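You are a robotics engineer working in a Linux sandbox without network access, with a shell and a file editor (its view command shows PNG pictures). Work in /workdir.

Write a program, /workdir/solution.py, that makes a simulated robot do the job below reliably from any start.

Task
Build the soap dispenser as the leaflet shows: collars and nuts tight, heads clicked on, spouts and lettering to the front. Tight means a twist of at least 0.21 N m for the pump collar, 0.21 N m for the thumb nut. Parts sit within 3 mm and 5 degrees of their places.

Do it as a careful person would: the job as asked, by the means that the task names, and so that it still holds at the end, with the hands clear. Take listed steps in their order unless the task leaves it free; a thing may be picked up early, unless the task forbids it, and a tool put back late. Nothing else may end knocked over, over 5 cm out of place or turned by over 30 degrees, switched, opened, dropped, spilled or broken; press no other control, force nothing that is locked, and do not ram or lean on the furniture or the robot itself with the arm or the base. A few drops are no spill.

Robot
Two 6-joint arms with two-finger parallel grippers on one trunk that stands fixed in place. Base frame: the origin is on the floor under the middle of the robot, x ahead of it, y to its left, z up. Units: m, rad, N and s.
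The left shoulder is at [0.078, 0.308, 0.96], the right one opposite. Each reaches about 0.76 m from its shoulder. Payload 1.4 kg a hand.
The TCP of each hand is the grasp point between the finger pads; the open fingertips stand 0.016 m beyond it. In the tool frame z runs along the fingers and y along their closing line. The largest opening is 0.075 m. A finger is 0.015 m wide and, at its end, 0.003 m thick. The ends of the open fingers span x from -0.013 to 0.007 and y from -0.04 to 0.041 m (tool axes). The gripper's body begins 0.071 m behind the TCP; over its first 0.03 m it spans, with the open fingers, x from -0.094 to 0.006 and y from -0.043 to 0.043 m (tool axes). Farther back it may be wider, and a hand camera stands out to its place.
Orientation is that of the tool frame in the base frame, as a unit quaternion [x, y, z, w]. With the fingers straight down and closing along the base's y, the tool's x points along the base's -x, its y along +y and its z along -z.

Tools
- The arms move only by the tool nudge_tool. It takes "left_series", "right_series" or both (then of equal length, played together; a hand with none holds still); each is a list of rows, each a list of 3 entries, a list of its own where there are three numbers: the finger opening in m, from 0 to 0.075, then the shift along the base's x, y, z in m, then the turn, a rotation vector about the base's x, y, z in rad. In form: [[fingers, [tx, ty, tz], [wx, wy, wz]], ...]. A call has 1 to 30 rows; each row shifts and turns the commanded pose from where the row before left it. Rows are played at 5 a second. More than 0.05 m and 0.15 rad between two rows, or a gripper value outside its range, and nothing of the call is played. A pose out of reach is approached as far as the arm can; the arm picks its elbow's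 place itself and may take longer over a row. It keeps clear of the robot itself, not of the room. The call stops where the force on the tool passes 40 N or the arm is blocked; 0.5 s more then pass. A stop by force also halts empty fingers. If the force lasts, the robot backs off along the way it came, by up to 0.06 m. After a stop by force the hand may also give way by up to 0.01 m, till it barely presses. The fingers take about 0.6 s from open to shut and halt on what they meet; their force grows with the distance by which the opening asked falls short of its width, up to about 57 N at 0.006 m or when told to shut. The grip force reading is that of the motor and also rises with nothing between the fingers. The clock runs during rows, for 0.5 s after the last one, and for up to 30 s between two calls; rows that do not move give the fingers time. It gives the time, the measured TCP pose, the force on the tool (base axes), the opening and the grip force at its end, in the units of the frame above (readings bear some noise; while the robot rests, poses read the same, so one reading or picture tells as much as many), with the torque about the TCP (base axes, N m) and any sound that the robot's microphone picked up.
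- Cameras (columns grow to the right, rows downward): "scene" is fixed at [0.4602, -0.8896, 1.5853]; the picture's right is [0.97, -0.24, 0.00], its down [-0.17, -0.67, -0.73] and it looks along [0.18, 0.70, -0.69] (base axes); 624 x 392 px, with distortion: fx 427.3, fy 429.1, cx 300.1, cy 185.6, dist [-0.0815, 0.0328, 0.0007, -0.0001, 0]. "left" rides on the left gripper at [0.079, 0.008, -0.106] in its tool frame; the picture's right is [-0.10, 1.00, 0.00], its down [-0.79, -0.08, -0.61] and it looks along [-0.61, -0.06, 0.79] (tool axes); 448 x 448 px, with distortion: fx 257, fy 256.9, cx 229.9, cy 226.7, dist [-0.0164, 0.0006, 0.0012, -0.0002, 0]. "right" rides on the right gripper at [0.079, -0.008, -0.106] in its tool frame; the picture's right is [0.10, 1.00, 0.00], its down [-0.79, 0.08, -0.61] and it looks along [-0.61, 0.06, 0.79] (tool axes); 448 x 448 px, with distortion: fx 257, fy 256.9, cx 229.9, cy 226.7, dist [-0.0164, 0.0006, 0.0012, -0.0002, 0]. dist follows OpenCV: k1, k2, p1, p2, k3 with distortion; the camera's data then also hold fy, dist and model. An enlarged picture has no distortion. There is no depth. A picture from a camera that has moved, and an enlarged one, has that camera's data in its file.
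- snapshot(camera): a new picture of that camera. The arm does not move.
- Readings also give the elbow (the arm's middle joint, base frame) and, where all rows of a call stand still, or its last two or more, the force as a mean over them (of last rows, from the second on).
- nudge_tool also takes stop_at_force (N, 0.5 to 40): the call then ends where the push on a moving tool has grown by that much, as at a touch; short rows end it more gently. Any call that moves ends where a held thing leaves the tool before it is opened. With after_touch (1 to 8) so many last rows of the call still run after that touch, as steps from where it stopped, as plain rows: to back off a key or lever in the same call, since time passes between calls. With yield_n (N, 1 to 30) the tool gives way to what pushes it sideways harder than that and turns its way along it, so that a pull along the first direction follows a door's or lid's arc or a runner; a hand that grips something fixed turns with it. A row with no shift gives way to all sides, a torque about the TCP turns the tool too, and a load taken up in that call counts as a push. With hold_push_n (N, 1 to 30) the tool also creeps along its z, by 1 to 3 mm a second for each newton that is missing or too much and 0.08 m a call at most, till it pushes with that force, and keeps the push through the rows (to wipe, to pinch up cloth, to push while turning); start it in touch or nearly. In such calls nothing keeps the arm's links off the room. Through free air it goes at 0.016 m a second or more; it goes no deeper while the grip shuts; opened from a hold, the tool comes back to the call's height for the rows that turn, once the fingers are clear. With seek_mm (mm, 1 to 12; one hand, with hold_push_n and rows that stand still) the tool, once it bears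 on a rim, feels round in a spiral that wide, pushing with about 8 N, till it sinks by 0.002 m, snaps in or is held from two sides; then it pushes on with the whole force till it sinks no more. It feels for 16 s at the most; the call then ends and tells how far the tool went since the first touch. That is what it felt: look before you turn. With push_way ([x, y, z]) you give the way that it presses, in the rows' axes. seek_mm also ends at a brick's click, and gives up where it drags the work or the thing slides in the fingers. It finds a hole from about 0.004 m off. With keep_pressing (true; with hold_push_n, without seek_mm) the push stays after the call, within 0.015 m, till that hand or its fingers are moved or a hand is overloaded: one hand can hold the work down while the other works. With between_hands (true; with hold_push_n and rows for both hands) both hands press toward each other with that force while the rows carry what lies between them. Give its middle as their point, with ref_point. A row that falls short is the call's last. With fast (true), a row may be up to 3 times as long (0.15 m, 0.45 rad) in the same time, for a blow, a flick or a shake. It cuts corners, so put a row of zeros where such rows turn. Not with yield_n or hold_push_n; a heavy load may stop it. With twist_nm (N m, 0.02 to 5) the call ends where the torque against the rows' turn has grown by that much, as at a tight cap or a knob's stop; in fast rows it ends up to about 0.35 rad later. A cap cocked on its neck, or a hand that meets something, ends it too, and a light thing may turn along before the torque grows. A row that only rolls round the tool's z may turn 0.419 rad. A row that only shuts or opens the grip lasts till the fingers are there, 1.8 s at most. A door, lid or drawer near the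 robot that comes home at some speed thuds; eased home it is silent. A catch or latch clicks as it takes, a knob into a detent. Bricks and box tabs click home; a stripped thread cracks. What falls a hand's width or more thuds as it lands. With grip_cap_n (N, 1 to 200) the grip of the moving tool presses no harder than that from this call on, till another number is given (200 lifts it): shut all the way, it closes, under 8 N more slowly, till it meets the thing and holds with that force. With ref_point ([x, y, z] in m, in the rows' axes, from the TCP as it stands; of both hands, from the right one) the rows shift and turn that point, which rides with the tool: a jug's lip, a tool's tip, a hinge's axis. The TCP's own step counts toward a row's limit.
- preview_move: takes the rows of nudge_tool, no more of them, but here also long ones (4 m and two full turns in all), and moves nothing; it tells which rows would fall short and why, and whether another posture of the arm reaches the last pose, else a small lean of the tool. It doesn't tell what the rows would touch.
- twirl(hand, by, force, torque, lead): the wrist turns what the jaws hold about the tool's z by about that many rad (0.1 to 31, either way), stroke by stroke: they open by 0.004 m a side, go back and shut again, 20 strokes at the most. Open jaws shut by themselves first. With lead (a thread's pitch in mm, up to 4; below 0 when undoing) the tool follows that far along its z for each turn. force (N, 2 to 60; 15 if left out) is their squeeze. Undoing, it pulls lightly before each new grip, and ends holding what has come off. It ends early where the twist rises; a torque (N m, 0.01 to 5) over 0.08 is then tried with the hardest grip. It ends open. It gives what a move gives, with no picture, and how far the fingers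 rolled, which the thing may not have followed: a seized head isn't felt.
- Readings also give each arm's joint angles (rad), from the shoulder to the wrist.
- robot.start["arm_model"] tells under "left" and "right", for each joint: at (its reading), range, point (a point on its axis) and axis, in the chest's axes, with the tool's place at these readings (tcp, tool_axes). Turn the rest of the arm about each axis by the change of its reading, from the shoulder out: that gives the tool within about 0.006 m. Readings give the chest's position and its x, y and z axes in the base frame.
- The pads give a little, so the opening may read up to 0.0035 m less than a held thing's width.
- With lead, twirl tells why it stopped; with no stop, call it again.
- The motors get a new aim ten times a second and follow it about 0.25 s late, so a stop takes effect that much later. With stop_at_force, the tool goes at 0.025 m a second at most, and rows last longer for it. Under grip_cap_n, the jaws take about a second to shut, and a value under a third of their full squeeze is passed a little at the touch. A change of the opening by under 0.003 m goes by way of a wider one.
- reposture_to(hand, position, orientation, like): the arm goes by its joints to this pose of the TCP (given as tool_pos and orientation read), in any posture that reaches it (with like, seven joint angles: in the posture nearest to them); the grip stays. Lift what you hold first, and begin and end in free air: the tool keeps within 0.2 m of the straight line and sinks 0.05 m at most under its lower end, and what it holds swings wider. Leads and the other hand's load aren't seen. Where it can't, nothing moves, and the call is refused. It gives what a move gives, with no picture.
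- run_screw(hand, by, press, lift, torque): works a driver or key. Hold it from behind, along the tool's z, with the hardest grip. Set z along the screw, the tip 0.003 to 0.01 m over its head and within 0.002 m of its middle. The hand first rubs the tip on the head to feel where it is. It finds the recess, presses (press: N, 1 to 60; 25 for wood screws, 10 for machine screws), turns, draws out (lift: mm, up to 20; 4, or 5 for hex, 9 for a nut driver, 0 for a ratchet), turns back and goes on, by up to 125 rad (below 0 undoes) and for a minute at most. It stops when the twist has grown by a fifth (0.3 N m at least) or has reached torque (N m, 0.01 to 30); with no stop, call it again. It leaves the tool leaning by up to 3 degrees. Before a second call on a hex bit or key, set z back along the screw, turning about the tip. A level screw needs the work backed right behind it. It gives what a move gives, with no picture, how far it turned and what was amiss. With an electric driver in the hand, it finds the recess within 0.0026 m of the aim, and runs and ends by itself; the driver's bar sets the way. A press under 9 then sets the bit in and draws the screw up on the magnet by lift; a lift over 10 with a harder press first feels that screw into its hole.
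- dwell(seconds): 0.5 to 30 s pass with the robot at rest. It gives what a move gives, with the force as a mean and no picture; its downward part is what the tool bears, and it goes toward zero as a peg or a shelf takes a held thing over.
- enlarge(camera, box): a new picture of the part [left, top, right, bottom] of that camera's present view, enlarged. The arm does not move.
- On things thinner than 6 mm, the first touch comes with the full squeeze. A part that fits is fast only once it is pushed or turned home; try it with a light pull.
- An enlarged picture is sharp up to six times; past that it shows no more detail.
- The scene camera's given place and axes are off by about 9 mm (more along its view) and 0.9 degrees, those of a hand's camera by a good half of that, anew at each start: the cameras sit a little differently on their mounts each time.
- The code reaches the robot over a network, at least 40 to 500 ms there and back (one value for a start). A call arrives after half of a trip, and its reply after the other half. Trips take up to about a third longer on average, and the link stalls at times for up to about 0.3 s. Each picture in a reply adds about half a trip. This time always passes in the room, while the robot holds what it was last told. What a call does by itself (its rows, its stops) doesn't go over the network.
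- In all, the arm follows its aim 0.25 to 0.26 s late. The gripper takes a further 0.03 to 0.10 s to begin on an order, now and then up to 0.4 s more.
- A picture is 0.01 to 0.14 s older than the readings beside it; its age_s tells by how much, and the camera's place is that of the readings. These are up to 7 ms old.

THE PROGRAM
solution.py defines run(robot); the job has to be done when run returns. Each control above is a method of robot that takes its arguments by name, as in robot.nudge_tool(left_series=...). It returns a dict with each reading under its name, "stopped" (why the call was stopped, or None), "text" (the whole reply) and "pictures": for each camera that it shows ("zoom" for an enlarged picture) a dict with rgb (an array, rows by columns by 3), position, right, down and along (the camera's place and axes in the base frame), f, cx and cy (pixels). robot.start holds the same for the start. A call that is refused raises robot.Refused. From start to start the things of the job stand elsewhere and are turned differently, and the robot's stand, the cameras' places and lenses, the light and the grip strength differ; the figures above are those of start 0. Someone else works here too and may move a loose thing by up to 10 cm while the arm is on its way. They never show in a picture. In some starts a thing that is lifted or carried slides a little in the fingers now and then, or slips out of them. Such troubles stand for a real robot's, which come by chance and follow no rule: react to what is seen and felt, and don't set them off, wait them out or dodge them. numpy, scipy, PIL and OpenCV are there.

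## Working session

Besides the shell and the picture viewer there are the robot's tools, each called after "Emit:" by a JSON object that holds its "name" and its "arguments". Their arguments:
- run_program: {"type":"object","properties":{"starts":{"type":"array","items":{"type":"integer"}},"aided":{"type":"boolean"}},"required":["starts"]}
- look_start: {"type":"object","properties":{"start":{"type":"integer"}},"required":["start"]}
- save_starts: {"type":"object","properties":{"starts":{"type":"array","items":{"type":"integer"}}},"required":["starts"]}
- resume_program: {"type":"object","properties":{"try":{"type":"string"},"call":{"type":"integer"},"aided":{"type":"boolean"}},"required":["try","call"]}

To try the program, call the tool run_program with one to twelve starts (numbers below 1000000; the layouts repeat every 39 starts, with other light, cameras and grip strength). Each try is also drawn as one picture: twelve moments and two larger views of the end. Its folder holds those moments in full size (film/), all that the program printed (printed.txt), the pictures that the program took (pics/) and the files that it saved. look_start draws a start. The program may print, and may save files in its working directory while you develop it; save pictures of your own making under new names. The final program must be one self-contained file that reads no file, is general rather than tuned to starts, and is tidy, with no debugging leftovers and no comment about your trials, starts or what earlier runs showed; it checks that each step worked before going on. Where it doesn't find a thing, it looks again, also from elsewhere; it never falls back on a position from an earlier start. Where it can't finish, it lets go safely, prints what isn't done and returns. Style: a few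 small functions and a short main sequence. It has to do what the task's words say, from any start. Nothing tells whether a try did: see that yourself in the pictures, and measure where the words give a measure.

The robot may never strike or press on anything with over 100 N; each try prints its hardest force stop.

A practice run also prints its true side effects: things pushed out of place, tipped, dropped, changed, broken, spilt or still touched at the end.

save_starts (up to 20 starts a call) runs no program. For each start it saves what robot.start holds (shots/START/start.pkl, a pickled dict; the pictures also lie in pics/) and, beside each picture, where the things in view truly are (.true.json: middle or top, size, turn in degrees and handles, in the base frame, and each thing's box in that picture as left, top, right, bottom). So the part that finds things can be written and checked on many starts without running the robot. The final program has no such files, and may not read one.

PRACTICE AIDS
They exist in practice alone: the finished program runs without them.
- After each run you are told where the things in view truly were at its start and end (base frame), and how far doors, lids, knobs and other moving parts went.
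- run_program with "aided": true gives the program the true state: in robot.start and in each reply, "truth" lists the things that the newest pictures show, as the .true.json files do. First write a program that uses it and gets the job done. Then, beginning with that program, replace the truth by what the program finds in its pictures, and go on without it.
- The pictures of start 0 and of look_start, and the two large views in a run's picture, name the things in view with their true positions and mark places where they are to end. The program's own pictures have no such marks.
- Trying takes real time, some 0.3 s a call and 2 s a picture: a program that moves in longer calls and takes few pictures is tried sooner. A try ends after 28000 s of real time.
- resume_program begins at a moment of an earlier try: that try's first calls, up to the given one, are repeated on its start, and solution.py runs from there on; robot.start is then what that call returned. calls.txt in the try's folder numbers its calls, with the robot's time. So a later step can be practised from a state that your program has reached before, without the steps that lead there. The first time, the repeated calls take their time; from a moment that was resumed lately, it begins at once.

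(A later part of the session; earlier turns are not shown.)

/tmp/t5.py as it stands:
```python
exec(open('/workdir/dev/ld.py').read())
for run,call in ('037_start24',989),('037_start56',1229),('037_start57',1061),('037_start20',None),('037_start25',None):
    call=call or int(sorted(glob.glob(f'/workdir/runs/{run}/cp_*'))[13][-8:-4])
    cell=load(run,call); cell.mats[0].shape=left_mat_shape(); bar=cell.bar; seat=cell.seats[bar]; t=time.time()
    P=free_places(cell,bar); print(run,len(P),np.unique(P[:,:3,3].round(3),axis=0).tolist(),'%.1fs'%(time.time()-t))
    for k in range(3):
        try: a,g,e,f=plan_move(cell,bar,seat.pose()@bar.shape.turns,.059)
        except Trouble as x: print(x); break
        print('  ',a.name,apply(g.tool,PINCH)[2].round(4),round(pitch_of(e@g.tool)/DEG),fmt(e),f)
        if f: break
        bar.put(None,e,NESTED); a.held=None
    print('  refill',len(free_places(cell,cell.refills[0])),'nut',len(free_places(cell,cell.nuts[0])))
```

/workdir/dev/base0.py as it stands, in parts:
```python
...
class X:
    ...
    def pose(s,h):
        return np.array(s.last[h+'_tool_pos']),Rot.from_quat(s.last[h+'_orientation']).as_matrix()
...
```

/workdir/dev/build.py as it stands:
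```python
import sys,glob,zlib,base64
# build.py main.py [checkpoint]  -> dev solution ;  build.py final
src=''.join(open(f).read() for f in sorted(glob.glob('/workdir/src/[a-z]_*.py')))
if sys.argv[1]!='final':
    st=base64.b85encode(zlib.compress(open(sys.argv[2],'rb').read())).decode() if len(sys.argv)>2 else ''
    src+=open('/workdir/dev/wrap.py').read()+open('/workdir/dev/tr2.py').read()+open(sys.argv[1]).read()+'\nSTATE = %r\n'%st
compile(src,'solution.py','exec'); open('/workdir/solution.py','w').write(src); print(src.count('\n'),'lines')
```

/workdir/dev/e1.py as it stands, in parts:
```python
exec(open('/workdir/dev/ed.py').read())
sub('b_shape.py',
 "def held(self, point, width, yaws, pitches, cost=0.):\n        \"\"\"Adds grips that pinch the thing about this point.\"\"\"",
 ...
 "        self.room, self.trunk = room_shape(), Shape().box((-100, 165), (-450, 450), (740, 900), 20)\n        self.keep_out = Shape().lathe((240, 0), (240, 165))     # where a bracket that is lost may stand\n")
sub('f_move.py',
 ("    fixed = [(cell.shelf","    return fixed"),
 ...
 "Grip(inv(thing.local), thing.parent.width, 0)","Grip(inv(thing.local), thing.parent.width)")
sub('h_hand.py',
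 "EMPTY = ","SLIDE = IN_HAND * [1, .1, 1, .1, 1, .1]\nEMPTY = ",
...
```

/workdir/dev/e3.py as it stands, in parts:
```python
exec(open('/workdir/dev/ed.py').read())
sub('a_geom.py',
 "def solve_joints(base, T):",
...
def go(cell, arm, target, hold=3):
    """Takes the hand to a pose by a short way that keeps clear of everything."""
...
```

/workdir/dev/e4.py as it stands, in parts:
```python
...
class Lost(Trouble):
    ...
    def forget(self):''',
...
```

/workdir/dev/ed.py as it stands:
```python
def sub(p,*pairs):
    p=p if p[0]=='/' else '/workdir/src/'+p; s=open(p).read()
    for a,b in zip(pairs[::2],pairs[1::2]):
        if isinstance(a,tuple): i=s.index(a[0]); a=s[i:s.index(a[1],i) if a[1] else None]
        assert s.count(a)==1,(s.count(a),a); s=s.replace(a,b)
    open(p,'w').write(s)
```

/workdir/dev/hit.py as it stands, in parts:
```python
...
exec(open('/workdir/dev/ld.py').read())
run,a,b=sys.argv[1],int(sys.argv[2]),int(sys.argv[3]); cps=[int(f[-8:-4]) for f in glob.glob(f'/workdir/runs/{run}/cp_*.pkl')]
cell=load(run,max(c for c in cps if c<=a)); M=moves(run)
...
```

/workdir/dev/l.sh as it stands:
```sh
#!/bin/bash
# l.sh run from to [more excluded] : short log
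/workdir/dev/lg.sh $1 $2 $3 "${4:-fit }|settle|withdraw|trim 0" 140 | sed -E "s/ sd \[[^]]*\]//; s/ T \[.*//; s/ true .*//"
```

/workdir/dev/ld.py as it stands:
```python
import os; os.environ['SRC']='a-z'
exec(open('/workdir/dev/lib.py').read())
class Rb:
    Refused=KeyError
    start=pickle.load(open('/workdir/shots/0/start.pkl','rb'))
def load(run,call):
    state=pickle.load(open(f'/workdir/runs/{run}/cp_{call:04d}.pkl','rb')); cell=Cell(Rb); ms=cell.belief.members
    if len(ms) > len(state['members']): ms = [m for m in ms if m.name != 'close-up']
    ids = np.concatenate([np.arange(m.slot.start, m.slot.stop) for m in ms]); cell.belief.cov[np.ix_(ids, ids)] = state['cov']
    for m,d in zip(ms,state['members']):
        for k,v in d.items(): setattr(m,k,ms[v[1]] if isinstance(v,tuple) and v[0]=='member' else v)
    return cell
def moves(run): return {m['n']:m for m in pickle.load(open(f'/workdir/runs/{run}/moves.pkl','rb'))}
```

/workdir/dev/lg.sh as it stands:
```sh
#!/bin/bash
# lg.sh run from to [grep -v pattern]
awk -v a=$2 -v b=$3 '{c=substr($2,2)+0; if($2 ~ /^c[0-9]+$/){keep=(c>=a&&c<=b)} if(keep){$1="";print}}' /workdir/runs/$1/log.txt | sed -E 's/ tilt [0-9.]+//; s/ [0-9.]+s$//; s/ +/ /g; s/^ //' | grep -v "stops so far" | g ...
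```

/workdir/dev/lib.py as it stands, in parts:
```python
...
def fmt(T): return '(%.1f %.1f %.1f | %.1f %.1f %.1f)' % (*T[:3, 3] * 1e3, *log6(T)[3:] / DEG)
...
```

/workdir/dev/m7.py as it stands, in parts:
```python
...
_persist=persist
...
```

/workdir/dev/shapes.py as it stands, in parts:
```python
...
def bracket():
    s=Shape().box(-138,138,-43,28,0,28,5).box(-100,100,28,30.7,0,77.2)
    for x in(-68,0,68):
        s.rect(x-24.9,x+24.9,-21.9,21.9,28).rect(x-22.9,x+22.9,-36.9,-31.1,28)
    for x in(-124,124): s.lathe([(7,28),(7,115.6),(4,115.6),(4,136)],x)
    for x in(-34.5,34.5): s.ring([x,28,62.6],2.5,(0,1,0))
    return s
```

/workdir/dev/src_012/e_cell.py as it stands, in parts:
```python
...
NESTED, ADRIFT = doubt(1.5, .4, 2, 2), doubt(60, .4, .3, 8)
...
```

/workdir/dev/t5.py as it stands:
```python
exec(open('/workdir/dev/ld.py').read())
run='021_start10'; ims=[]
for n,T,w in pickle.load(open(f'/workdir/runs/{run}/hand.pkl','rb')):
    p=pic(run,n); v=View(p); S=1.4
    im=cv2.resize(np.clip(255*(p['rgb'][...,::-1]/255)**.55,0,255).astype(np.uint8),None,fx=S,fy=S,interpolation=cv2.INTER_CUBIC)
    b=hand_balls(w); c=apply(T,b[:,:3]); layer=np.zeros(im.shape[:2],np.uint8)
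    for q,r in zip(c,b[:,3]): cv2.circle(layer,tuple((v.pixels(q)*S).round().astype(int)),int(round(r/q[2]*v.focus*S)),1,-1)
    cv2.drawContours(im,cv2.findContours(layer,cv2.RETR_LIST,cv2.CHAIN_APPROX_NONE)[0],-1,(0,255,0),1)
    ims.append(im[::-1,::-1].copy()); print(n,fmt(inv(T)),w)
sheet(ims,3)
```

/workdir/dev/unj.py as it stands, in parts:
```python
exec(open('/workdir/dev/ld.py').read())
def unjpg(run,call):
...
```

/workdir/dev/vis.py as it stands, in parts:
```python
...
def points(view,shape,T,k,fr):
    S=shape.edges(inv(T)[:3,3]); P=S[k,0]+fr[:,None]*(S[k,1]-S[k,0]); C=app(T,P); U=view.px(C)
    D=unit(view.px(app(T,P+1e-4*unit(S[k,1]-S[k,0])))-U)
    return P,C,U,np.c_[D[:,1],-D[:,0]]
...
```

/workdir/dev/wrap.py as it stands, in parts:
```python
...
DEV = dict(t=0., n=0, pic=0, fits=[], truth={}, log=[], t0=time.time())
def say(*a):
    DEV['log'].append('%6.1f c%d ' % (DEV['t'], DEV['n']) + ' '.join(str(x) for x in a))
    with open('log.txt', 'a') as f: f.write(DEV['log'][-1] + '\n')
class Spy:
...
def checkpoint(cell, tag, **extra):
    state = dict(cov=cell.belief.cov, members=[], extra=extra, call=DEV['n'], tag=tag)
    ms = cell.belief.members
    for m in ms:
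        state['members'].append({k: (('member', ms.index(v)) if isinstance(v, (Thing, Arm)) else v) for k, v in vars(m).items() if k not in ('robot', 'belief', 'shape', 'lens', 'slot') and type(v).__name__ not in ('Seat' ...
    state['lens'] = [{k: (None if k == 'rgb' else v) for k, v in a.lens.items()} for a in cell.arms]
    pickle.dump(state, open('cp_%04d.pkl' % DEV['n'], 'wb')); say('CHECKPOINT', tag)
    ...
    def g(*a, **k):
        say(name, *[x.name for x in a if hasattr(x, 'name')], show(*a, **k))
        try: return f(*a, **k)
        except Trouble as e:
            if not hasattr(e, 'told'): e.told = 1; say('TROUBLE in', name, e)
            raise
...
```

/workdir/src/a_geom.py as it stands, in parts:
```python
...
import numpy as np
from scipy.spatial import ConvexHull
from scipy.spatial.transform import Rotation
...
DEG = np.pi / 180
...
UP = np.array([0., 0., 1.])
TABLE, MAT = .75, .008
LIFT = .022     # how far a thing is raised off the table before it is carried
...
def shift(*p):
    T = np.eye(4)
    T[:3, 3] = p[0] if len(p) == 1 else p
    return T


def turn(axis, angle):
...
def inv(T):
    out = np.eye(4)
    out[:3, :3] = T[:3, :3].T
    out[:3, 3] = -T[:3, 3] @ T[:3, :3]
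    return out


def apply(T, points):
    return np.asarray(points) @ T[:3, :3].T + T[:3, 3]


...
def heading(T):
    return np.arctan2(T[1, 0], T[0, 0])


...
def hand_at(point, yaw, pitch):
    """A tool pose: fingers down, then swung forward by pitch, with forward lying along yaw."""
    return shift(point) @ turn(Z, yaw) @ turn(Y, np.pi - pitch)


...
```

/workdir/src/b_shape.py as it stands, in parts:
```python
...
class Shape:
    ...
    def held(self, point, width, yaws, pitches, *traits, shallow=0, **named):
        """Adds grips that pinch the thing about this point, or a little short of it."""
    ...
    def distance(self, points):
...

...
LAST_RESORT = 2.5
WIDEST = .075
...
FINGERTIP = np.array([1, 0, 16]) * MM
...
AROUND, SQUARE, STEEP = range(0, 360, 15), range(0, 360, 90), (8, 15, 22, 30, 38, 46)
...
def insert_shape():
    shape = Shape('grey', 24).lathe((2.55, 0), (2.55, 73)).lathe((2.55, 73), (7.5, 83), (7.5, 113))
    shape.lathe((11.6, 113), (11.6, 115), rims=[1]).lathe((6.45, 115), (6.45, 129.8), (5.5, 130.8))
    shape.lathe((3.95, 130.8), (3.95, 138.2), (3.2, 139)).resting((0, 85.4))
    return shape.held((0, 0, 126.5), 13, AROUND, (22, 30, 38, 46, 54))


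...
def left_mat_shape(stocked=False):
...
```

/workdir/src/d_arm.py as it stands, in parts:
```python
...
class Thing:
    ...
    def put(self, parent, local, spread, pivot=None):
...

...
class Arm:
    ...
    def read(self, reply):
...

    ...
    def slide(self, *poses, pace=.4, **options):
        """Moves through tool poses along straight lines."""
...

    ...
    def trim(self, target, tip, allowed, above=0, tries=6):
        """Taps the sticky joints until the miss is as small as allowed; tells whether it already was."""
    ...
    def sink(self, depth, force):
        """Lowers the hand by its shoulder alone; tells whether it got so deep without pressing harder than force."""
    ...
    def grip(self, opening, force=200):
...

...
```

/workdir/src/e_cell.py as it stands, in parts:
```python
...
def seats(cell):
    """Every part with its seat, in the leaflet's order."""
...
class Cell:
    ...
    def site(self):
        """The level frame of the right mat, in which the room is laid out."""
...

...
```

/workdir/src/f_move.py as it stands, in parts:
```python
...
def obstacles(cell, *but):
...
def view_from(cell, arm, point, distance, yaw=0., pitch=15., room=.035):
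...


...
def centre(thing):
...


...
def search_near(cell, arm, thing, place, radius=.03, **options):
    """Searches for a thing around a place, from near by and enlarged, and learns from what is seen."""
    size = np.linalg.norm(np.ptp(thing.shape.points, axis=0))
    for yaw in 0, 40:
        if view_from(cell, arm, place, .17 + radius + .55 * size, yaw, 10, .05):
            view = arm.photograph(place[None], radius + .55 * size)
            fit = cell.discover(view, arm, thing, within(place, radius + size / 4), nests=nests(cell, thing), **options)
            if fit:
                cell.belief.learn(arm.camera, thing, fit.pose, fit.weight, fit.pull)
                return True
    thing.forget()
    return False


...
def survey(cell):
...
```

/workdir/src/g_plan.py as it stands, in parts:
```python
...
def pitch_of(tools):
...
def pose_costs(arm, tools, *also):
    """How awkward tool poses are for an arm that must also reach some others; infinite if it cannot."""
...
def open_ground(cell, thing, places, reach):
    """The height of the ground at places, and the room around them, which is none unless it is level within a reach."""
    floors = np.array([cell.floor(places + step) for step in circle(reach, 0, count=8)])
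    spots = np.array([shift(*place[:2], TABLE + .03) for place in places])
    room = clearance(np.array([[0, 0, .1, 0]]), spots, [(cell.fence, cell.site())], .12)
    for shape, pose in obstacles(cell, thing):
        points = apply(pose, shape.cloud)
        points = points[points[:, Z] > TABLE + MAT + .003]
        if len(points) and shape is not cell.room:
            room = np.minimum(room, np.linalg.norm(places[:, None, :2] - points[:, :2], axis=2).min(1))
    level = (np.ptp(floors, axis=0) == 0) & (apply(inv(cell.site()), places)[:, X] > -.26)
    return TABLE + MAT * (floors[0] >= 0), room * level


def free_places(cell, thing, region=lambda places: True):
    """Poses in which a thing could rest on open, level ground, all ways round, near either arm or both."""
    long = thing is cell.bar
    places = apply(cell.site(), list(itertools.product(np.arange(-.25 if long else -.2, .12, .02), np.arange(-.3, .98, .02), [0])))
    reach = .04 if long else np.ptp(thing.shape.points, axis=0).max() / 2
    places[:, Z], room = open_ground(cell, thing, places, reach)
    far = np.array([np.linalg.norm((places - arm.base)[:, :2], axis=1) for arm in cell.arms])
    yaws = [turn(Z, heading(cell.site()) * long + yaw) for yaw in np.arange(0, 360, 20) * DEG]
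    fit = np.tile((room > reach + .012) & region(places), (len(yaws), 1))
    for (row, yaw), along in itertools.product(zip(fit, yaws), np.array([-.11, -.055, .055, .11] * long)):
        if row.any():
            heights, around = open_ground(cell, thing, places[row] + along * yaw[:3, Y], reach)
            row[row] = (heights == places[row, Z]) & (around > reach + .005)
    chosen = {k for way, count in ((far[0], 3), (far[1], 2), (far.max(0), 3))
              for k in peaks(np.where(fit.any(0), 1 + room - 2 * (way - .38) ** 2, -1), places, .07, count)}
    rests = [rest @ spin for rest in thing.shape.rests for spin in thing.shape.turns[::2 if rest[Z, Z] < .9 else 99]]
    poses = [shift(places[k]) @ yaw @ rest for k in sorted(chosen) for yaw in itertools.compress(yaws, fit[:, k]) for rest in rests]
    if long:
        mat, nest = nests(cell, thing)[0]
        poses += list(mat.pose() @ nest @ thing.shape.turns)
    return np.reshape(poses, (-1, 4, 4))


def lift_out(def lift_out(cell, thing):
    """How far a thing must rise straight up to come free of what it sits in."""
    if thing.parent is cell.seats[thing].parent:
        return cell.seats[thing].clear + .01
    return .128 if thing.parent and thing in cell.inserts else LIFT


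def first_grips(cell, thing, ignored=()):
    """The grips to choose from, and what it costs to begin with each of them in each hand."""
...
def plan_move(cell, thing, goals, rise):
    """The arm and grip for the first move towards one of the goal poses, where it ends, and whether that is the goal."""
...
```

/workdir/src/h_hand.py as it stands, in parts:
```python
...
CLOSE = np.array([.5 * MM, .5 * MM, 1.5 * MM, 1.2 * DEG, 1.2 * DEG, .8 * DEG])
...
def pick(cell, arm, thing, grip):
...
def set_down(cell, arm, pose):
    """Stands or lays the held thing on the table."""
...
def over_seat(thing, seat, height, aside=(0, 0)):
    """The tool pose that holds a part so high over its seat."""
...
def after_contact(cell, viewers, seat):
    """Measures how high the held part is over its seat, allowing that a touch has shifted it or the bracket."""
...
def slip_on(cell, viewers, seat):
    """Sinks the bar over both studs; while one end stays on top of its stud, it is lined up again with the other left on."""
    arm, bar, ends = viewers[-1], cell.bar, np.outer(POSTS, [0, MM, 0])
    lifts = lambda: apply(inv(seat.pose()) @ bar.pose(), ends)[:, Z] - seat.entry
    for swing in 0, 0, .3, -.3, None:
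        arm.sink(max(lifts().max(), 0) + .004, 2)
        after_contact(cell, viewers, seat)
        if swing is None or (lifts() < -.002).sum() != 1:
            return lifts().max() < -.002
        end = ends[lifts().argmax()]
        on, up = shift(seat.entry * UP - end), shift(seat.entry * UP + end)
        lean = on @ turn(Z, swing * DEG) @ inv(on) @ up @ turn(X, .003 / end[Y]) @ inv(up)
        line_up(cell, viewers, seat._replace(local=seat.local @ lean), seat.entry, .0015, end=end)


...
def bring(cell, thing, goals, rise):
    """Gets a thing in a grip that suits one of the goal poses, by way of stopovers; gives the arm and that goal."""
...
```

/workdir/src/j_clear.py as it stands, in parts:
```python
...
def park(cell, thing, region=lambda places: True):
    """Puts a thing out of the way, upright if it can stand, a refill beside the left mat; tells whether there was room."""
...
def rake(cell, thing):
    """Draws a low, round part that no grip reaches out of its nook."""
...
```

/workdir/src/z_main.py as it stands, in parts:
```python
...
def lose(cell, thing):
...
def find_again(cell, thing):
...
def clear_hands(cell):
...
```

```bash
cd /workdir; sed -i 's/def lift_out(def lift_out(/def lift_out(/' src/g_plan.py; sed -i 's/heights, around = open_ground/heights, free = open_ground/; s/(around > reach + .005)/(free > reach + .005)/' src/g_plan.py; python3 /tmp/t5.py
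```

```text
037_start24 18 [[0.389, -0.651, 0.75], [0.395, 0.049, 0.75], [0.395, 0.129, 0.75], [0.396, 0.209, 0.75], [0.417, 0.429, 0.75], [0.458, 0.488, 0.75], [0.49, -0.592, 0.75], [0.498, 0.21, 0.766]] 6.4s
   left 0.009 15 (394.5 48.8 750.0 | 0.0 0.0 -0.4) False
   right 0.009 22 (477.2 -107.4 865.5 | -0.2 0.3 -17.1) True
  refill 432 nut 126
037_start56 36 [[0.234, -0.697, 0.75], [0.257, -0.117, 0.75], [0.299, 0.175, 0.766], [0.334, -0.638, 0.75], [0.361, 0.462, 0.75], [0.42, 0.422, 0.75], [0.477, -0.118, 0.75], [0.48, 0.362, 0.75], [0.559, 0.181, 0.75]] 6.2s
   right 0.0057 44 (298.6 175.5 766.2 | 0.1 0.2 -0.4) False
   right 0.006 22 (387.2 -149.1 863.9 | -0.3 0.4 2.5) True
  refill 432 nut 144
037_start57 40 [[0.226, -0.696, 0.75], [0.237, -0.176, 0.75], [0.279, -0.117, 0.75], [0.305, 0.175, 0.766], [0.327, -0.639, 0.75], [0.332, 0.462, 0.75], [0.411, 0.44, 0.75], [0.47, 0.398, 0.75], [0.565, 0.176, 0.75]] 6.2s
no grip brings the lock bar to its place
  refill 432 nut 144
037_start20 32 [[0.279, 0.026, 0.75], [0.331, -0.575, 0.75], [0.339, 0.338, 0.766], [0.367, 0.605, 0.75], [0.372, -0.515, 0.75], [0.447, 0.584, 0.75], [0.519, 0.003, 0.75], [0.603, 0.322, 0.75]] 5.7s
   left 0.006 22 (413.3 -0.2 862.7 | 0.4 0.1 169.0) True
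  refill 432 nut 144
037_start25 38 [[0.241, -0.645, 0.75], [0.255, -0.065, 0.75], [0.295, 0.228, 0.766], [0.33, 0.436, 0.75], [0.34, -0.584, 0.75], [0.369, 0.516, 0.75], [0.43, 0.457, 0.75], [0.49, 0.418, 0.75], [0.552, 0.238, 0.75]] 6.2s
   right 0.006 30 (377.2 -81.7 864.8 | -0.3 0.8 -16.5) True
  refill 432 nut 144
```

```bash
cd /workdir; head -22 src/a_geom.py; cat > /tmp/e2.py <<'E'
exec(open('/workdir/dev/ed.py').read())
sub('g_plan.py', ("    spots = np.array([shift(*place[:2]", "    level = "), '''    points = np.concatenate([apply(pose, shape.cloud) for shape, pose in obstacles(cell, thing) if shape is not cell.room])
    local = apply(inv(cell.site()), places) * [1, 1, 0]
    room = np.minimum(KDTree(points[points[:, Z] > TABLE + MAT + .003, :2]).query(places[:, :2])[0],
                      cell.fence.distance(local + .12 * UP).clip(0, .12))
''', "(apply(inv(cell.site()), places)[:, X] > -.26)", "(local[:, X] > -.26)")
sub('a_geom.py', 'import ConvexHull', 'import ConvexHull, KDTree')
E
python3 /tmp/e2.py; python3 /tmp/t5.py | cut -c1-100,230-300 | head -8
cat > dev/m9.py <<'E'
exec_m7=1
E
cat dev/m7.py > dev/m9.py; cat >> dev/m9.py <<'E'
_slip_on=slip_on
def slip_on(cell,viewers,seat):
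    if DEV.get('force'):
        arm=viewers[-1]; far=np.array([0,.124*arm.side,0]); P=seat.pose()@shift(-far)
        T=P@turn(Z,DEV.pop('force')*DEG)@inv(P)@arm.pose(); say('FORCED'); arm.trim(T,apply(cell.bar.local,-far),CLOSE*[.7,.7,1,.5,.5,.2])
    say('slip_on'); r=_slip_on(cell,viewers,seat); say('slip_on gave',r); return r
def t_bar(cell):
    for f in .7,-.7:
        DEV['force']=f
        if cell.bar.parent is cell.bracket:
            grips,c=first_grips(cell,cell.bar); s,i=divmod(c.argmin(),len(grips)); pick(cell,cell.arms[s],cell.bar,grips[i])
        _persist(cell,install,cell.bar); print('bar done',DEV['n'])
def t_rake(cell):
    c=sorted(cell.collars,key=lambda c:centre(c)[Y])[1]; mat=cell.mats[1]; arm=cell.right
    park(cell,max(cell.collars,key=lambda c:centre(c)[Y]),lambda p:apply(inv(cell.site()),p)[:,Y]<-.15)
    goals=mat.pose()@shift(-.06,.031,0)@np.array(c.shape.turns)
    set_down(cell,*bring(cell,c,goals,LIFT))
    arm.grip(0,10); yaw=heading(mat.pose()); ahead=turn(Z,yaw)[:3,X]
    T=hand_at(centre(c)-.022*ahead,yaw,58*DEG)@turn(Z,-np.pi/2)@shift(-FINGERTIP)
    arm.opening=.016; go(cell,arm,shift(.04*UP)@T); arm.slide(T); arm.trim(T,FINGERTIP,3*CLOSE)
    arm.slide(shift(.06*ahead)@T,pace=.15); arm.slide(shift(.005*UP)@T,shift(.04*UP)@T); arm.opening=WIDEST
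    c.local=shift(.05*ahead)@c.local; lose(cell,c); find_again(cell,c); print('collar at',apply(inv(mat.pose()),centre(c))*1e3,first_grips(cell,c)[1].min()); checkpoint(cell,'rake')
    for k in range(3):
        rake(cell,c); print('raked to',apply(inv(mat.pose()),centre(c))*1e3,first_grips(cell,c)[1].min())
def t_drop(cell):
    t=cell.inserts[0]; grips,c=first_grips(cell,t); s,i=divmod(c.argmin(),len(grips)); arm=cell.arms[s]; pick(cell,arm,t,grips[i])
    p=apply(cell.bracket.pose(),[.07,.07,.04]); G=shift(p)@np.array(t.shape.turns); cs=pose_costs(arm,G@inv(t.local))
    go(cell,arm,G[cs.argmin()]@inv(t.local)); arm.grip(.04); arm.held=None; lose(cell,t); arm.grip(.075); checkpoint(cell,'drop')
    for a in cell.arms: print('found',search_near(cell,a,t,cell.missing[t],.12))
def t_insert(cell):
    _persist(cell,install,cell.refills[2]); _persist(cell,install,cell.inserts[2]); print('insert done',DEV['n'])
def dev_main(cell,state):
    survey(cell); _persist(cell,make_room)
    for t in t_insert,t_bar,t_rake,t_drop:
        try: say('TEST',t.__name__); t(cell)
        except Exception: print(t.__name__,DEV['n'],traceback.format_exc()[-250:]); say(traceback.format_exc()); clear_hands(cell)
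E
cat dev/mock.py | head -50
```

```text
"""Builds the soap dispenser with two soft, loosely calibrated arms.

The hand cameras fit edge models of the parts.  One Kalman filter turns these fits into the places of
all things and the errors of the arms, so each part is steered home by what is seen next to it.
Every part has its origin under its middle, z up and its front towards -x.
"""
import collections
import contextlib
import copy
import functools
import itertools

import cv2
import numpy as np
from scipy.spatial import ConvexHull
from scipy.spatial.transform import Rotation

MM = 1e-3
DEG = np.pi / 180
X, Y, Z = range(3)
UP = np.array([0., 0., 1.])
TABLE, MAT = .75, .008
037_start24 18 [[0.389, -0.651, 0.75], [0.395, 0.049, 0.75], [0.395, 0.129, 0.75], [0.396, 0.209, 0.
   left 0.009 15 (394.5 48.8 750.0 | 0.0 0.0 -0.4) False
   right 0.009 22 (477.2 -107.4 865.5 | -0.2 0.3 -17.1) True
  refill 432 nut 126
037_start56 36 [[0.234, -0.697, 0.75], [0.257, -0.117, 0.75], [0.299, 0.175, 0.766], [0.334, -0.638,
   right 0.0057 44 (298.6 175.5 766.2 | 0.1 0.2 -0.4) False
   right 0.006 22 (387.2 -149.1 863.9 | -0.3 0.4 2.5) True
  refill 432 nut 144
"""python3 dev/mock.py LAYOUT [seed]: runs solution.py against a kinematic stand-in (no contacts)."""
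import sys,os,json,pickle
lay=int(sys.argv[1]); out='/workdir/dev/mock%d'%lay; os.system(f'rm -rf {out}; mkdir -p {out}'); os.chdir(out)
exec(compile(open('/workdir/solution.py').read(),'solution.py','exec'))
rng=np.random.default_rng(int(sys.argv[2]) if len(sys.argv)>2 else lay)
RGB={'green':(50,130,70),'purple':(120,85,160),'orange':(190,110,25),'gold':(170,150,50),'blue':(70,110,140),'grey':(170,170,170),'black':(18,18,18),None:(30,30,30)}
class Mock:
    class Refused(Exception): pass
    def __init__(s):
        s.start=pickle.load(open(f'/workdir/shots/{lay%20}/start.pkl','rb')); T={}
        for c in('scene','left','right'):
            for t in json.load(open(f'/workdir/shots/{lay%20}/pics/000_{c}.true.json'))['things']: T[t['name'],tuple(t['centre'])]=t
        g=lambda n:sorted([t for t in T.values() if n in t['name']],key=lambda t:t['centre'][1]); P=lambda t,z:shift(*t['centre'][:2],z)@turn(Z,(t['yaw']+90)*DEG)
        R=P(g('insert')[1],.758); L=P(g('lock')[0],.758); s.things=[['rmat',right_mat_shape(),R],['lmat',left_mat_shape(),L],['bracket',bracket_shape(),P(g('bracket')[0],.75)@shift(.006,0,0)],['bar',bar_shape(),L@shift(0,0,.008)]]
        for k,c in zip((1,0,-1),('orange','green','purple')):
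            s.things+=[['plate '+c,plate_shape(c),L@shift(.075,.09*k,0)],['insert',insert_shape(),R@shift(0,.062*k,.004)],['collar',collar_shape(),R@shift(-.067,.07*k,0)],['head',head_shape(),R@shift(-.125,.07*k,0)]]
            if k: s.things.append(['nut',nut_shape(),R@shift(-.2,.035*k,0)])
            t=g({'green':'shampoo','purple':'conditioner','orange':'body wash'}[c]+' refill')[0]; sh=refill_shape(c)
            if t['tilt']>45 or lay>=20 and rng.random()<.6:
                p=P(t,.75 if t['tilt']>45 else t['centre'][2]-.062)@(turn(Z,rng.uniform(0,7)) if lay>=20 else np.eye(4))@sh.rests[2 if t['centre'][2]>.773 else 1]
            else: p=P(t,t['centre'][2]-.062)
            s.things.append(['refill '+c,sh,p])
        s.t=0; s.A={}
        for n,y in(('left',.3),('right',-.3)):
            a=s.A[n]=type('A',(),{})(); a.base=np.array([.06,y,.96]); a.cmd=shift(s.start[n+'_tool_pos']); a.cmd[:3,:3]=Rotation.from_quat(s.start[n+'_orientation']).as_matrix()
            a.q=solve_joints(a.base,a.cmd); a.off=rng.normal(0,.025,6); a.mount=inv(a.cmd)@camera_pose(s.start['pictures'][n]); a.true=nudged(a.mount,rng.normal(0,1,6)*doubt(4,4,.3,.3)); a.w=.075; a.held=None; a.band=np.array([7.5,14,14,15,14,13.5])*1e-3*rng.uniform(.85,1.15,6); a.soft=True; a.way=np.zeros(6)
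    def tool(s,a): return joint_frames(a.base,a.q+a.off+(ERRORS[1]*gravity_torques(joint_frames(a.base,a.q)))+ERRORS[2]*a.way)[-1]
    def reply(s,**k):
        r=dict(time=s.t,stopped=None,text='',pictures={}); r.update(k)
        for n,a in s.A.items():
            F=joint_frames(a.base,a.q); T=F[-1]; w=-np.linalg.solve(joint_twists(F,T[:3,3]).T,STIFFNESS*(solve_joints(a.base,a.cmd)-a.q))
            r.update({n+'_tool_pos':T[:3,3],n+'_orientation':Rotation.from_matrix(T[:3,:3]).as_quat(),n+'_gripper_width':a.w,n+'_gripper_force':57*bool(a.held),n+'_joint angles':[0]*7,n+'_force':w[:3],n+'_ft_torque':w[3:]})
        return r
    def nudge_tool(s,left_series=None,right_series=None,**k):
        for n,rows in(('left',left_series),('right',right_series)):
            a=s.A[n]; hit={}
            for w,d,r in rows or ():
                assert 0<=w<=.075 and np.linalg.norm(d)<.0501*(3 if k.get('fast') else 1) and len(rows)<=30
                a.cmd=nudged(a.cmd,np.r_[d,r]); c=solve_joints(a.base,a.cmd); q=np.clip(a.q,c-a.band,c+a.band); q=a.q+(q-a.q)*(.42 if len(rows)==3 else 1); a.way=np.where(q!=a.q,np.sign(q-a.q),a.way); a.q=q; s.t+=.2; T=s.tool(a)
                if a.held and w>a.w: s.drop(a.held[0]); a.held=None
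                if a.held: a.held[0][2]=T@a.held[1]; continue
                for th in s.things[2:] if w<a.w else ():
                    p=apply(inv(T)@th[2],np.r_[th[1].cloud,th[1].points]); p=p[(abs(p[:,0]+3)<11)&(p[:,2]<16)&(p[:,2]>-8)&(abs(p[:,1])<a.w/2+.001)] if 0 else p[(abs(p[:,0]+.003)<.011)&(p[:,2]<.016)&(p[:,2]>-.008)&(abs(p[:,1])<a.w/2+.001)]
                    if len(p) and np.ptp(p[:,1])>w:
                        w=np.ptp(p[:,1]); a.held=th,shift(0,-(p[:,1].max()+p[:,1].min())/2,0)@inv(T)@th[2]; th[2]=T@a.held[1]; break
                a.w=w
                for th in s.things:
                    c=clearance(hand_balls(a.w),T[None],[th[1:]])[0]
                    if c<-.002 and not(a.held and a.held[0] is th): hit[th[0]]=min(hit.get(th[0],0),c)
            if hit: say('MOCK HIT',hit)
```

```bash
cd /workdir; python3 dev/build.py dev/m7.py; timeout 170 python3 dev/mock.py 2 2>&1 | tail -8; grep -c . dev/mock2/log.txt; tail -2 dev/mock2/log.txt | cut -c1-150; python3 dev/build.py dev/m9.py
```

```text
2487 lines
1021
 955.7 c672 pick right insert 3 
 960.0 c674  fit r insert 3 OK sc 0.49 tint 0.98 n 276 sur 0.8 moved (0.00 0.30 0.58 | 0.02 0.17 0.32) truth [-1.6  0.4 -0.3] tilt 0 0.1s
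2523 lines
```

Emit:
{"name": "run_program", "arguments": {"starts": [95,96,63,80], "aided": true}}

```text
start 95: the program ran to its end; ended at 953 s after 668 calls; force stops 0; side effects: none; picture: runs/038_start95/film.png
truly, at the start (base frame, m): dispenser bracket middle [0.372, -0.148, 0.818], turned -171.0 degrees; shampoo plate middle [0.378, 0.175, 0.773], turned -90.0 degrees; shampoo refill middle [0.516, 0.412, 0.771], turned -6.0 degrees; pump insert middle [0.495, -0.373, 0.831], turned -90.0 degrees; conditioner plate middle [0.378, 0.085, 0.773], turned -90.0 degrees; conditioner refill middle [0.435, -0.019, 0.812], turned -19.0 degrees; pump insert middle [0.495, -0.435, 0.831], turned -90.0 degrees; body wash plate middle [0.378, 0.265, 0.773], turned -90.0 degrees; body wash refill middle [0.302, -0.031, 0.812], turned 72.0 degrees; pump insert middle [0.495, -0.497, 0.831], turned -90.0 degrees; lock bar middle [0.303, 0.175, 0.77], turned -90.0 degrees; pump collar middle [0.428, -0.365, 0.766], turned -90.0 degrees; pump head middle [0.357, -0.365, 0.768], turned -90.0 degrees; pump collar middle [0.428, -0.435, 0.766], turned -90.0 degrees; pump head middle [0.357, -0.435, 0.768], turned -90.0 degrees; pump collar middle [0.428, -0.505, 0.766], turned -90.0 degrees
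truly, at the end (base frame, m): dispenser bracket middle [0.383, -0.135, 0.818], turned -86.0 degrees; shampoo plate middle [0.378, 0.175, 0.773], turned -90.0 degrees; shampoo refill middle [0.516, 0.412, 0.771], turned -6.0 degrees; pump insert middle [0.394, -0.203, 0.836], turned -57.0 degrees; conditioner plate middle [0.378, 0.085, 0.773], turned -90.0 degrees; conditioner refill middle [0.566, 0.213, 0.812], turned -10.0 degrees; pump insert middle [0.494, -0.435, 0.831], turned -90.0 degrees; body wash plate middle [0.378, 0.265, 0.773], turned -90.0 degrees; body wash refill middle [0.394, -0.203, 0.817], turned 94.0 degrees; pump insert middle [0.453, -0.02, 0.759], turned -1.0 degrees; lock bar middle [0.389, -0.134, 0.868], turned -87.0 degrees; pump collar middle [0.336, -0.657, 0.758], turned -147.0 degrees; pump head middle [0.356, -0.366, 0.768], turned -87.0 degrees; pump collar middle [0.405, -0.388, 0.766], turned -90.0 degrees; pump head middle [0.356, -0.435, 0.768], turned -90.0 degrees; pump collar middle [0.427, -0.505, 0.766], turned -90.0 degrees
insert done 312
bar done 468
bar done 566
collar at [-11.4  29.8   8.6] inf
raked to [-91.4  47.7   8.3] 0.47360202624048353
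raked to [-91.4  47.7   8.3] 0.47360202624048353
raked to [-91.4  47.7   8.3] 0.47360202624048353
found True
found True
t 953 calls 668 real 1267

start 96: the program ran to its end; ended at 920 s after 658 calls; force stops 0; side effects: none; picture: runs/038_start96/film.png
truly, at the start (base frame, m): dispenser bracket middle [0.414, -0.134, 0.818], turned -92.0 degrees; shampoo plate middle [0.378, 0.175, 0.773], turned -90.0 degrees; shampoo refill middle [0.502, 0.404, 0.812], turned -124.0 degrees; pump insert middle [0.495, -0.373, 0.831], turned -90.0 degrees; conditioner plate middle [0.378, 0.085, 0.773], turned -90.0 degrees; conditioner refill middle [0.583, 0.133, 0.812], turned -157.0 degrees; pump insert middle [0.495, -0.435, 0.831], turned -90.0 degrees; body wash plate middle [0.378, 0.265, 0.773], turned -90.0 degrees; body wash refill middle [0.278, -0.014, 0.812], turned 169.0 degrees; pump insert middle [0.495, -0.497, 0.831], turned -90.0 degrees; lock bar middle [0.303, 0.175, 0.77], turned -90.0 degrees; pump collar middle [0.428, -0.365, 0.766], turned -90.0 degrees; pump head middle [0.357, -0.365, 0.768], turned -90.0 degrees; pump collar middle [0.428, -0.435, 0.766], turned -90.0 degrees; pump head middle [0.357, -0.435, 0.768], turned -90.0 degrees; pump collar middle [0.428, -0.505, 0.766], turned -90.0 degrees
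truly, at the end (base frame, m): dispenser bracket middle [0.414, -0.134, 0.818], turned -92.0 degrees; shampoo plate middle [0.378, 0.175, 0.773], turned -90.0 degrees; shampoo refill middle [0.502, 0.404, 0.812], turned -124.0 degrees; pump insert middle [0.418, -0.202, 0.836], turned -61.0 degrees; conditioner plate middle [0.378, 0.085, 0.773], turned -90.0 degrees; conditioner refill middle [0.583, 0.133, 0.812], turned -157.0 degrees; pump insert middle [0.495, -0.435, 0.831], turned -90.0 degrees; body wash plate middle [0.378, 0.265, 0.773], turned -90.0 degrees; body wash refill middle [0.418, -0.203, 0.817], turned -92.0 degrees; pump insert middle [0.561, -0.066, 0.772], turned -122.0 degrees; lock bar middle [0.42, -0.134, 0.868], turned -92.0 degrees; pump collar middle [0.337, -0.653, 0.758], turned -152.0 degrees; pump head middle [0.357, -0.367, 0.768], turned -83.0 degrees; pump collar middle [0.406, -0.379, 0.766], turned -89.0 degrees; pump head middle [0.357, -0.435, 0.768], turned -90.0 degrees; pump collar middle [0.428, -0.505, 0.766], turned -90.0 degrees
insert done 232
bar done 432
bar done 548
collar at [-15.1  30.4   8.8] inf
raked to [-87.9  57.1   8.3] 0.48340672082867414
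raked to [-87.9  57.1   8.3] 0.48340672082867414
raked to [-87.9  57.1   8.3] 0.48340672082867414
found True
found True
t 919 calls 658 real 1258

start 63: the program ran to its end; ended at 921 s after 528 calls; force stops 0; side effects: none; picture: runs/038_start63/film.png
truly, at the start (base frame, m): dispenser bracket middle [0.51, -0.094, 0.818], turned -89.0 degrees; shampoo plate middle [0.57, 0.22, 0.773], turned -87.0 degrees; shampoo refill middle [0.423, 0.029, 0.812], turned -88.0 degrees; pump insert middle [0.645, -0.323, 0.831], turned -90.0 degrees; conditioner plate middle [0.575, 0.13, 0.773], turned -87.0 degrees; conditioner refill middle [0.759, 0.285, 0.774], turned -179.0 degrees; pump insert middle [0.645, -0.385, 0.831], turned -90.0 degrees; body wash plate middle [0.564, 0.31, 0.773], turned -87.0 degrees; body wash refill middle [0.584, 0.439, 0.771], turned -153.0 degrees; pump insert middle [0.645, -0.447, 0.831], turned -90.0 degrees; lock bar middle [0.495, 0.215, 0.77], turned -87.0 degrees; pump collar middle [0.578, -0.315, 0.766], turned -90.0 degrees; pump head middle [0.507, -0.315, 0.768], turned -90.0 degrees; pump collar middle [0.578, -0.385, 0.766], turned -90.0 degrees; pump head middle [0.507, -0.385, 0.768], turned -90.0 degrees; pump collar middle [0.578, -0.455, 0.766], turned -90.0 degrees
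truly, at the end (base frame, m): dispenser bracket middle [0.47, -0.1, 0.818], turned -105.0 degrees; shampoo plate middle [0.57, 0.22, 0.773], turned -87.0 degrees; shampoo refill middle [0.438, 0.437, 0.812], turned -70.0 degrees; pump insert middle [0.596, -0.016, 0.758], turned 174.0 degrees; conditioner plate middle [0.575, 0.13, 0.773], turned -87.0 degrees; conditioner refill middle [0.759, 0.285, 0.774], turned -179.0 degrees; pump insert middle [0.646, -0.384, 0.831], turned -88.0 degrees; body wash plate middle [0.564, 0.31, 0.773], turned -87.0 degrees; body wash refill middle [0.459, -0.167, 0.817], turned 75.0 degrees; pump insert middle [0.459, -0.167, 0.836], turned -58.0 degrees; lock bar middle [0.476, -0.102, 0.868], turned -105.0 degrees; pump collar middle [0.485, -0.606, 0.758], turned -131.0 degrees; pump head middle [0.507, -0.315, 0.768], turned -87.0 degrees; pump collar middle [0.556, -0.329, 0.766], turned -88.0 degrees; pump head middle [0.508, -0.385, 0.768], turned -90.0 degrees; pump collar middle [0.579, -0.454, 0.766], turned -90.0 degrees
insert done 239
bar done 339
bar done 436
collar at [-16.4  28.6   9.1] inf
raked to [-90.4  57.8   9. ] 0.3770749558772423
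raked to [-90.4  57.8   9. ] 0.3770749558772423
raked to [-90.4  57.8   9. ] 0.3770749558772423
found False
found True
t 920 calls 528 real 1163

start 80: the program ran to its end; ended at 677 s after 514 calls; force stops 0; side effects: none; picture: runs/038_start80/film.png
truly, at the start (base frame, m): dispenser bracket middle [0.416, -0.08, 0.818], turned -95.0 degrees; shampoo plate middle [0.378, 0.225, 0.773], turned -90.0 degrees; shampoo refill middle [0.568, 0.161, 0.771], turned -42.0 degrees; pump insert middle [0.495, -0.323, 0.831], turned -90.0 degrees; conditioner plate middle [0.378, 0.135, 0.773], turned -90.0 degrees; conditioner refill middle [0.495, 0.424, 0.812], turned -135.0 degrees; pump insert middle [0.495, -0.385, 0.831], turned -90.0 degrees; body wash plate middle [0.378, 0.315, 0.773], turned -90.0 degrees; body wash refill middle [0.326, 0.03, 0.812], turned 98.0 degrees; pump insert middle [0.495, -0.447, 0.831], turned -90.0 degrees; lock bar middle [0.303, 0.225, 0.77], turned -90.0 degrees; pump collar middle [0.428, -0.315, 0.766], turned -90.0 degrees; pump head middle [0.357, -0.315, 0.768], turned -90.0 degrees; pump collar middle [0.428, -0.385, 0.766], turned -90.0 degrees; pump head middle [0.357, -0.385, 0.768], turned -90.0 degrees; pump collar middle [0.428, -0.455, 0.766], turned -90.0 degrees
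truly, at the end (base frame, m): dispenser bracket middle [0.416, -0.08, 0.818], turned -95.0 degrees; shampoo plate middle [0.378, 0.225, 0.773], turned -90.0 degrees; shampoo refill middle [0.568, 0.161, 0.771], turned -42.0 degrees; pump insert middle [0.499, -0.04, 0.758], turned -156.0 degrees; conditioner plate middle [0.378, 0.135, 0.773], turned -90.0 degrees; conditioner refill middle [0.495, 0.424, 0.812], turned -135.0 degrees; pump insert middle [0.495, -0.385, 0.831], turned -90.0 degrees; body wash plate middle [0.378, 0.315, 0.773], turned -90.0 degrees; body wash refill middle [0.417, -0.148, 0.817], turned 85.0 degrees; pump insert middle [0.417, -0.148, 0.836], turned -49.0 degrees; lock bar middle [0.422, -0.081, 0.868], turned -95.0 degrees; pump collar middle [0.296, -0.662, 0.758], turned -151.0 degrees; pump head middle [0.357, -0.317, 0.768], turned -82.0 degrees; pump collar middle [0.419, -0.368, 0.766], turned -89.0 degrees; pump head middle [0.357, -0.385, 0.768], turned -90.0 degrees; pump collar middle [0.428, -0.455, 0.766], turned -90.0 degrees
insert done 210
bar done 291
bar done 413
collar at [-18.3  26.6   8.7] inf
raked to [-74.4  17.2   8.3] 0.7214455668944791
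raked to [-74.4  17.2   8.3] 0.7214455668944791
raked to [-74.4  17.2   8.3] 0.7214455668944791
found False
found True
t 677 calls 514 real 967
```

```bash
cd /workdir; for r in 95 96 63 80; do echo $r $(grep -E "FORCED|slip_on|TROUBLE|sink" runs/038_start$r/log.txt | awk '/FORCED/{printf "F "} /slip_on$/{on=1;n=0} /sink/{n++} /gave/{printf "%s/%d ", $NF, n} /TROUBLE/{printf "[%s] ", $0}'); done; n=$(grep -m1 FORCED runs/038_start96/log.txt | awk '{print substr($2,2)}'); dev/l.sh 038_start96 $n 432 | grep -v trim | cut -c1-90| head -50; cat > /tmp/t6.py <<'E'
exec(open('/workdir/dev/ld.py').read())
for r in 95,96,63,80:
    run='038_start%d'%r; call=int(sorted(glob.glob(f'/workdir/runs/{run}/cp_*'))[-1][-8:-4])
    cell=load(run,call); cell.mats[0].shape=left_mat_shape(); t=cell.inserts[0]; seat=cell.seats[cell.inserts[2]]; cell.inserts[2].forget(); cell.bar.forget(); print(r,centre(t))
    for k in range(3):
        try: a,g,e,f=plan_move(cell,t,seat.pose()@t.shape.turns,.13)
        except Trouble as x: print(x,first_grips(cell,t)[1].min()); break
        print('  ',a.name,round(pitch_of(t.pose()@g.tool)/DEG),fmt(e),f)
        if f: break
        t.put(None,e,NESTED); a.held=None
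E
python3 /tmp/t6.py
```

```text
95 F False/1 True/1 F True/1
96 F True/1 [ 493.9 c352 TROUBLE in push_home the lock bar sticks 11 mm above its seat] True/1 F True/2
63 F True/1 F True/2
80 F True/2 F True/2
c286 FORCED
c292 slip_on
c298 sink 5.0 2 False 6 moved (-0.02 -0.08 -1.98 | -0.07 0.25 -0.11) F [-3.5, -0.8, 3.6]
c302 SEAT lock bar True (0.2 -0.0 16.3 | -1.5 1.0 0.7)
c302 slip_on gave True
c302 push_home
c309 sink 15.3 2 False 6 moved (0.26 0.66 -0.14 | -0.02 0.37 0.10) F [-4.6, 0.2, 3.8]
c313 SEAT lock bar True (1.0 0.4 11.5 | -4.9 -0.4 0.5)
c321 sink 15.8 4 False 7 moved (-0.47 0.38 -0.38 | -0.04 0.07 -0.03) F [-2.9, 0.0, 7.4]
c325 SEAT lock bar True (1.3 0.3 11.5 | -4.9 -1.3 0.5)
c334 sink 15.7 6 False 8 moved (-0.85 0.28 -0.57 | -0.10 0.22 0.14) F [-4.7, -0.1, 7.5]
c338 SEAT lock bar True (1.6 1.0 11.6 | -4.8 -0.5 0.4)
c348 sink 17.2 8 False 9 moved (-1.07 0.55 -1.39 | -0.27 0.42 0.04) F [-4.5, 0.3, 10.6]
c352 SEAT lock bar True (1.6 0.4 11.3 | -4.9 -0.1 0.5)
c352 TROUBLE in push_home the lock bar sticks 11 mm above its seat
c352 recover
c354 grip 73.0 -> 73.3 0N
c359 check_bracket
c362 plan lock bar right w45 z6 yaw 0 pitch 24 slack 0.19 -> yaw 87 pitch 41 slack 0.76 fi
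c362 enter right
c365 post_observer right
c368 SEAT lock bar True (-4.1 -1.8 50.2 | -1.7 1.6 -0.2)
c379 SEAT lock bar True (-3.8 -0.7 28.2 | -0.9 1.1 0.0)
c389 SEAT lock bar True (0.8 -1.8 24.8 | -0.2 0.2 -0.3)
c397 SEAT lock bar True (-0.7 0.8 24.9 | -0.2 0.1 0.1)
c402 SEAT lock bar True (-0.6 0.7 25.0 | -0.2 0.1 0.1)
c407 SEAT lock bar True (0.0 -0.4 24.0 | -0.7 0.1 -0.0)
c407 slip_on
c412 sink 7.4 2 True 5 moved (0.05 -1.27 -7.55 | -0.06 0.78 -0.09) F [-1.9, 0.3, -0.8]
c416 SEAT lock bar True (-0.9 -0.8 17.3 | -1.0 1.0 0.0)
c416 slip_on gave True
c416 push_home
c422 sink 4.7 2 False 5 moved (-0.38 1.21 -1.04 | 0.08 0.22 0.09) F [-6.5, -1.6, 3.9]
c426 SEAT lock bar True (-0.7 0.8 0.5 | -0.0 0.3 0.1)
c426 let_go right
c428 grip 59.3 -> 59.3 0N
c432 SEAT lock bar True (-0.3 0.1 0.6 | -0.1 -0.0 -0.0)
c432 pick right lock bar
95 [ 0.44 -0.02  0.76]
no grip brings the insert 1 to its place inf
96 [ 0.57 -0.07  0.76]
no grip brings the insert 1 to its place inf
63 [ 0.6  -0.02  0.76]
no grip brings the insert 1 to its place inf
80 [ 0.5  -0.04  0.76]
no grip brings the insert 1 to its place inf
```

```bash
cd /workdir; cat > /tmp/e3.py <<'E'
exec(open('/workdir/dev/ed.py').read())
sub('h_hand.py', ("    for swing in 0, 0, .3, -.3, None:", "        end = ends["), '''    for swing in 0, 0, .3, -.3, None:
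        sunk = arm.sink(max(lifts().max(), 0) + .005, 2)
        if not sunk:
            after_contact(cell, viewers, seat)
        if sunk or lifts().max() < -.003:
            arm.slide(over_seat(bar, seat, .004), pace=.12)
            after_contact(cell, viewers, seat)
        if swing is None or lifts().max() < -.007 or lifts().min() > -.002:
            return lifts().max() < -.007
''')
sub('b_shape.py', """    return shape.held((0, 0, 126.5), 13, AROUND, (22, 30, 38, 46, 54))""",
"""    shape.held((0, 0, 126.5), 13, (0,), (62, 70), LAST_RESORT)
    for yaw, way in (0, 1), (180, -1):
        shape.held((0, 0, 98), 15, (yaw,), way * np.arange(45, 126, 20), LAST_RESORT, 1.5, shallow=2)
    return shape.held((0, 0, 126.5), 13, AROUND, (22, 30, 38, 46, 54))""")
sub('f_move.py', """    for yaw in 0, 40:
        if view_from(cell, arm, place, .17 + radius + .55 * size, yaw, 10, .05):""", """    for yaw, pitch in (0, 10), (40, 10), (-40, -12):
        if view_from(cell, arm, place, .17 + radius + .55 * size, yaw, pitch, .05):""")
E
python3 /tmp/e3.py; /usr/bin/time -f "%es %MkB" python3 /tmp/t6.py
```

```text
bash: /usr/bin/time: No such file or directory
```

```bash
cd /workdir; echo "import resource; print(resource.getrusage(0).ru_maxrss/1e3,'MB',time.process_time())" >> /tmp/t6.py; python3 /tmp/t6.py; sed -n '/^def slip_on/,/^def dip_in/p' src/h_hand.py;  n=$(grep "enter right" runs/038_start96/log.txt | head -2| tail -1 | awk '{print substr($2,2)}'); for r in 95 96 63 80; do awk '/plan insert 3/{on=1} /TEST t_bar/{on=0} on' runs/038_start$r/log.txt | grep -E "SEAT|sink" | head -4 | cut -c8-100 | sed -E 's/ sd .*//; s/ F .*//; s/SEAT insert 3//' ; done
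```

```text
95 [ 0.44 -0.02  0.76]
   left 20 (303.4 531.4 752.5 | 72.9 61.1 -79.0) False
   left -31 (383.9 -204.6 766.6 | -0.3 0.6 -56.7) True
96 [ 0.57 -0.07  0.76]
no grip brings the insert 1 to its place inf
63 [ 0.6  -0.02  0.76]
no grip brings the insert 1 to its place inf
80 [ 0.5  -0.04  0.76]
no grip brings the insert 1 to its place inf
243.6 MB 11.333516213
def slip_on(cell, viewers, seat):
    """Sinks the bar over both studs; while one end stays on top of its stud, it is lined up again with the other left on."""
    arm, bar, ends = viewers[-1], cell.bar, np.outer(POSTS, [0, MM, 0])
    lifts = lambda: apply(inv(seat.pose()) @ bar.pose(), ends)[:, Z] - seat.entry
    for swing in 0, 0, .3, -.3, None:
        sunk = arm.sink(max(lifts().max(), 0) + .005, 2)
        if not sunk:
            after_contact(cell, viewers, seat)
        if sunk or lifts().max() < -.003:
            arm.slide(over_seat(bar, seat, .004), pace=.12)
            after_contact(cell, viewers, seat)
        if swing is None or lifts().max() < -.007 or lifts().min() > -.002:
            return lifts().max() < -.007
        end = ends[lifts().argmax()]
        on, up = shift(seat.entry * UP - end), shift(seat.entry * UP + end)
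        lean = on @ turn(Z, swing * DEG) @ inv(on) @ up @ turn(X, .003 / end[Y]) @ inv(up)
        line_up(cell, viewers, seat._replace(local=seat.local @ lean), seat.entry, .0015, end=end)


def dip_in(cell, viewers, seat):
c252    True (-1.2 -2.5 129.1 | 0.1 0.2 -0.0)
c254    True (-2.1 -1.9 129.1 | 0.2 0.3 0.1)
c274   sink 21.4 2 True 15 moved (2.93 1.38 -24.37 | -0.97 4.14 -0.03)
c277    True (-1.3 1.2 43.5 | 0.2 0.6 -0.0)
c175    True (-0.5 -0.6 128.1 | -0.4 1.0 0.5)
c177    True (-0.4 -0.4 128.1 | -0.4 1.0 0.3)
c200   sink 21.4 2 True 17 moved (2.91 0.65 -21.76 | -0.75 3.30 0.01)
c203    True (0.3 0.4 42.1 | -0.0 0.4 -0.1)
c194    True (-1.1 1.5 130.4 | 0.0 -0.2 0.3)
c196    True (-1.5 1.3 130.5 | -0.1 -0.0 0.0)
c212   sink 20.2 2 True 12 moved (2.00 0.31 -21.13 | -0.98 2.78 -0.13)
c215    True (-0.5 -1.4 43.5 | -0.2 0.4 -0.6)
c169    True (-2.1 2.3 129.0 | 0.4 0.3 0.7)
c171    True (-1.9 2.3 129.0 | 0.5 0.1 0.6)
c186   sink 20.7 2 True 9 moved (2.73 1.18 -20.74 | -1.26 2.87 0.09)
c189    True (0.1 -0.4 41.6 | 0.1 0.4 -0.2)
```

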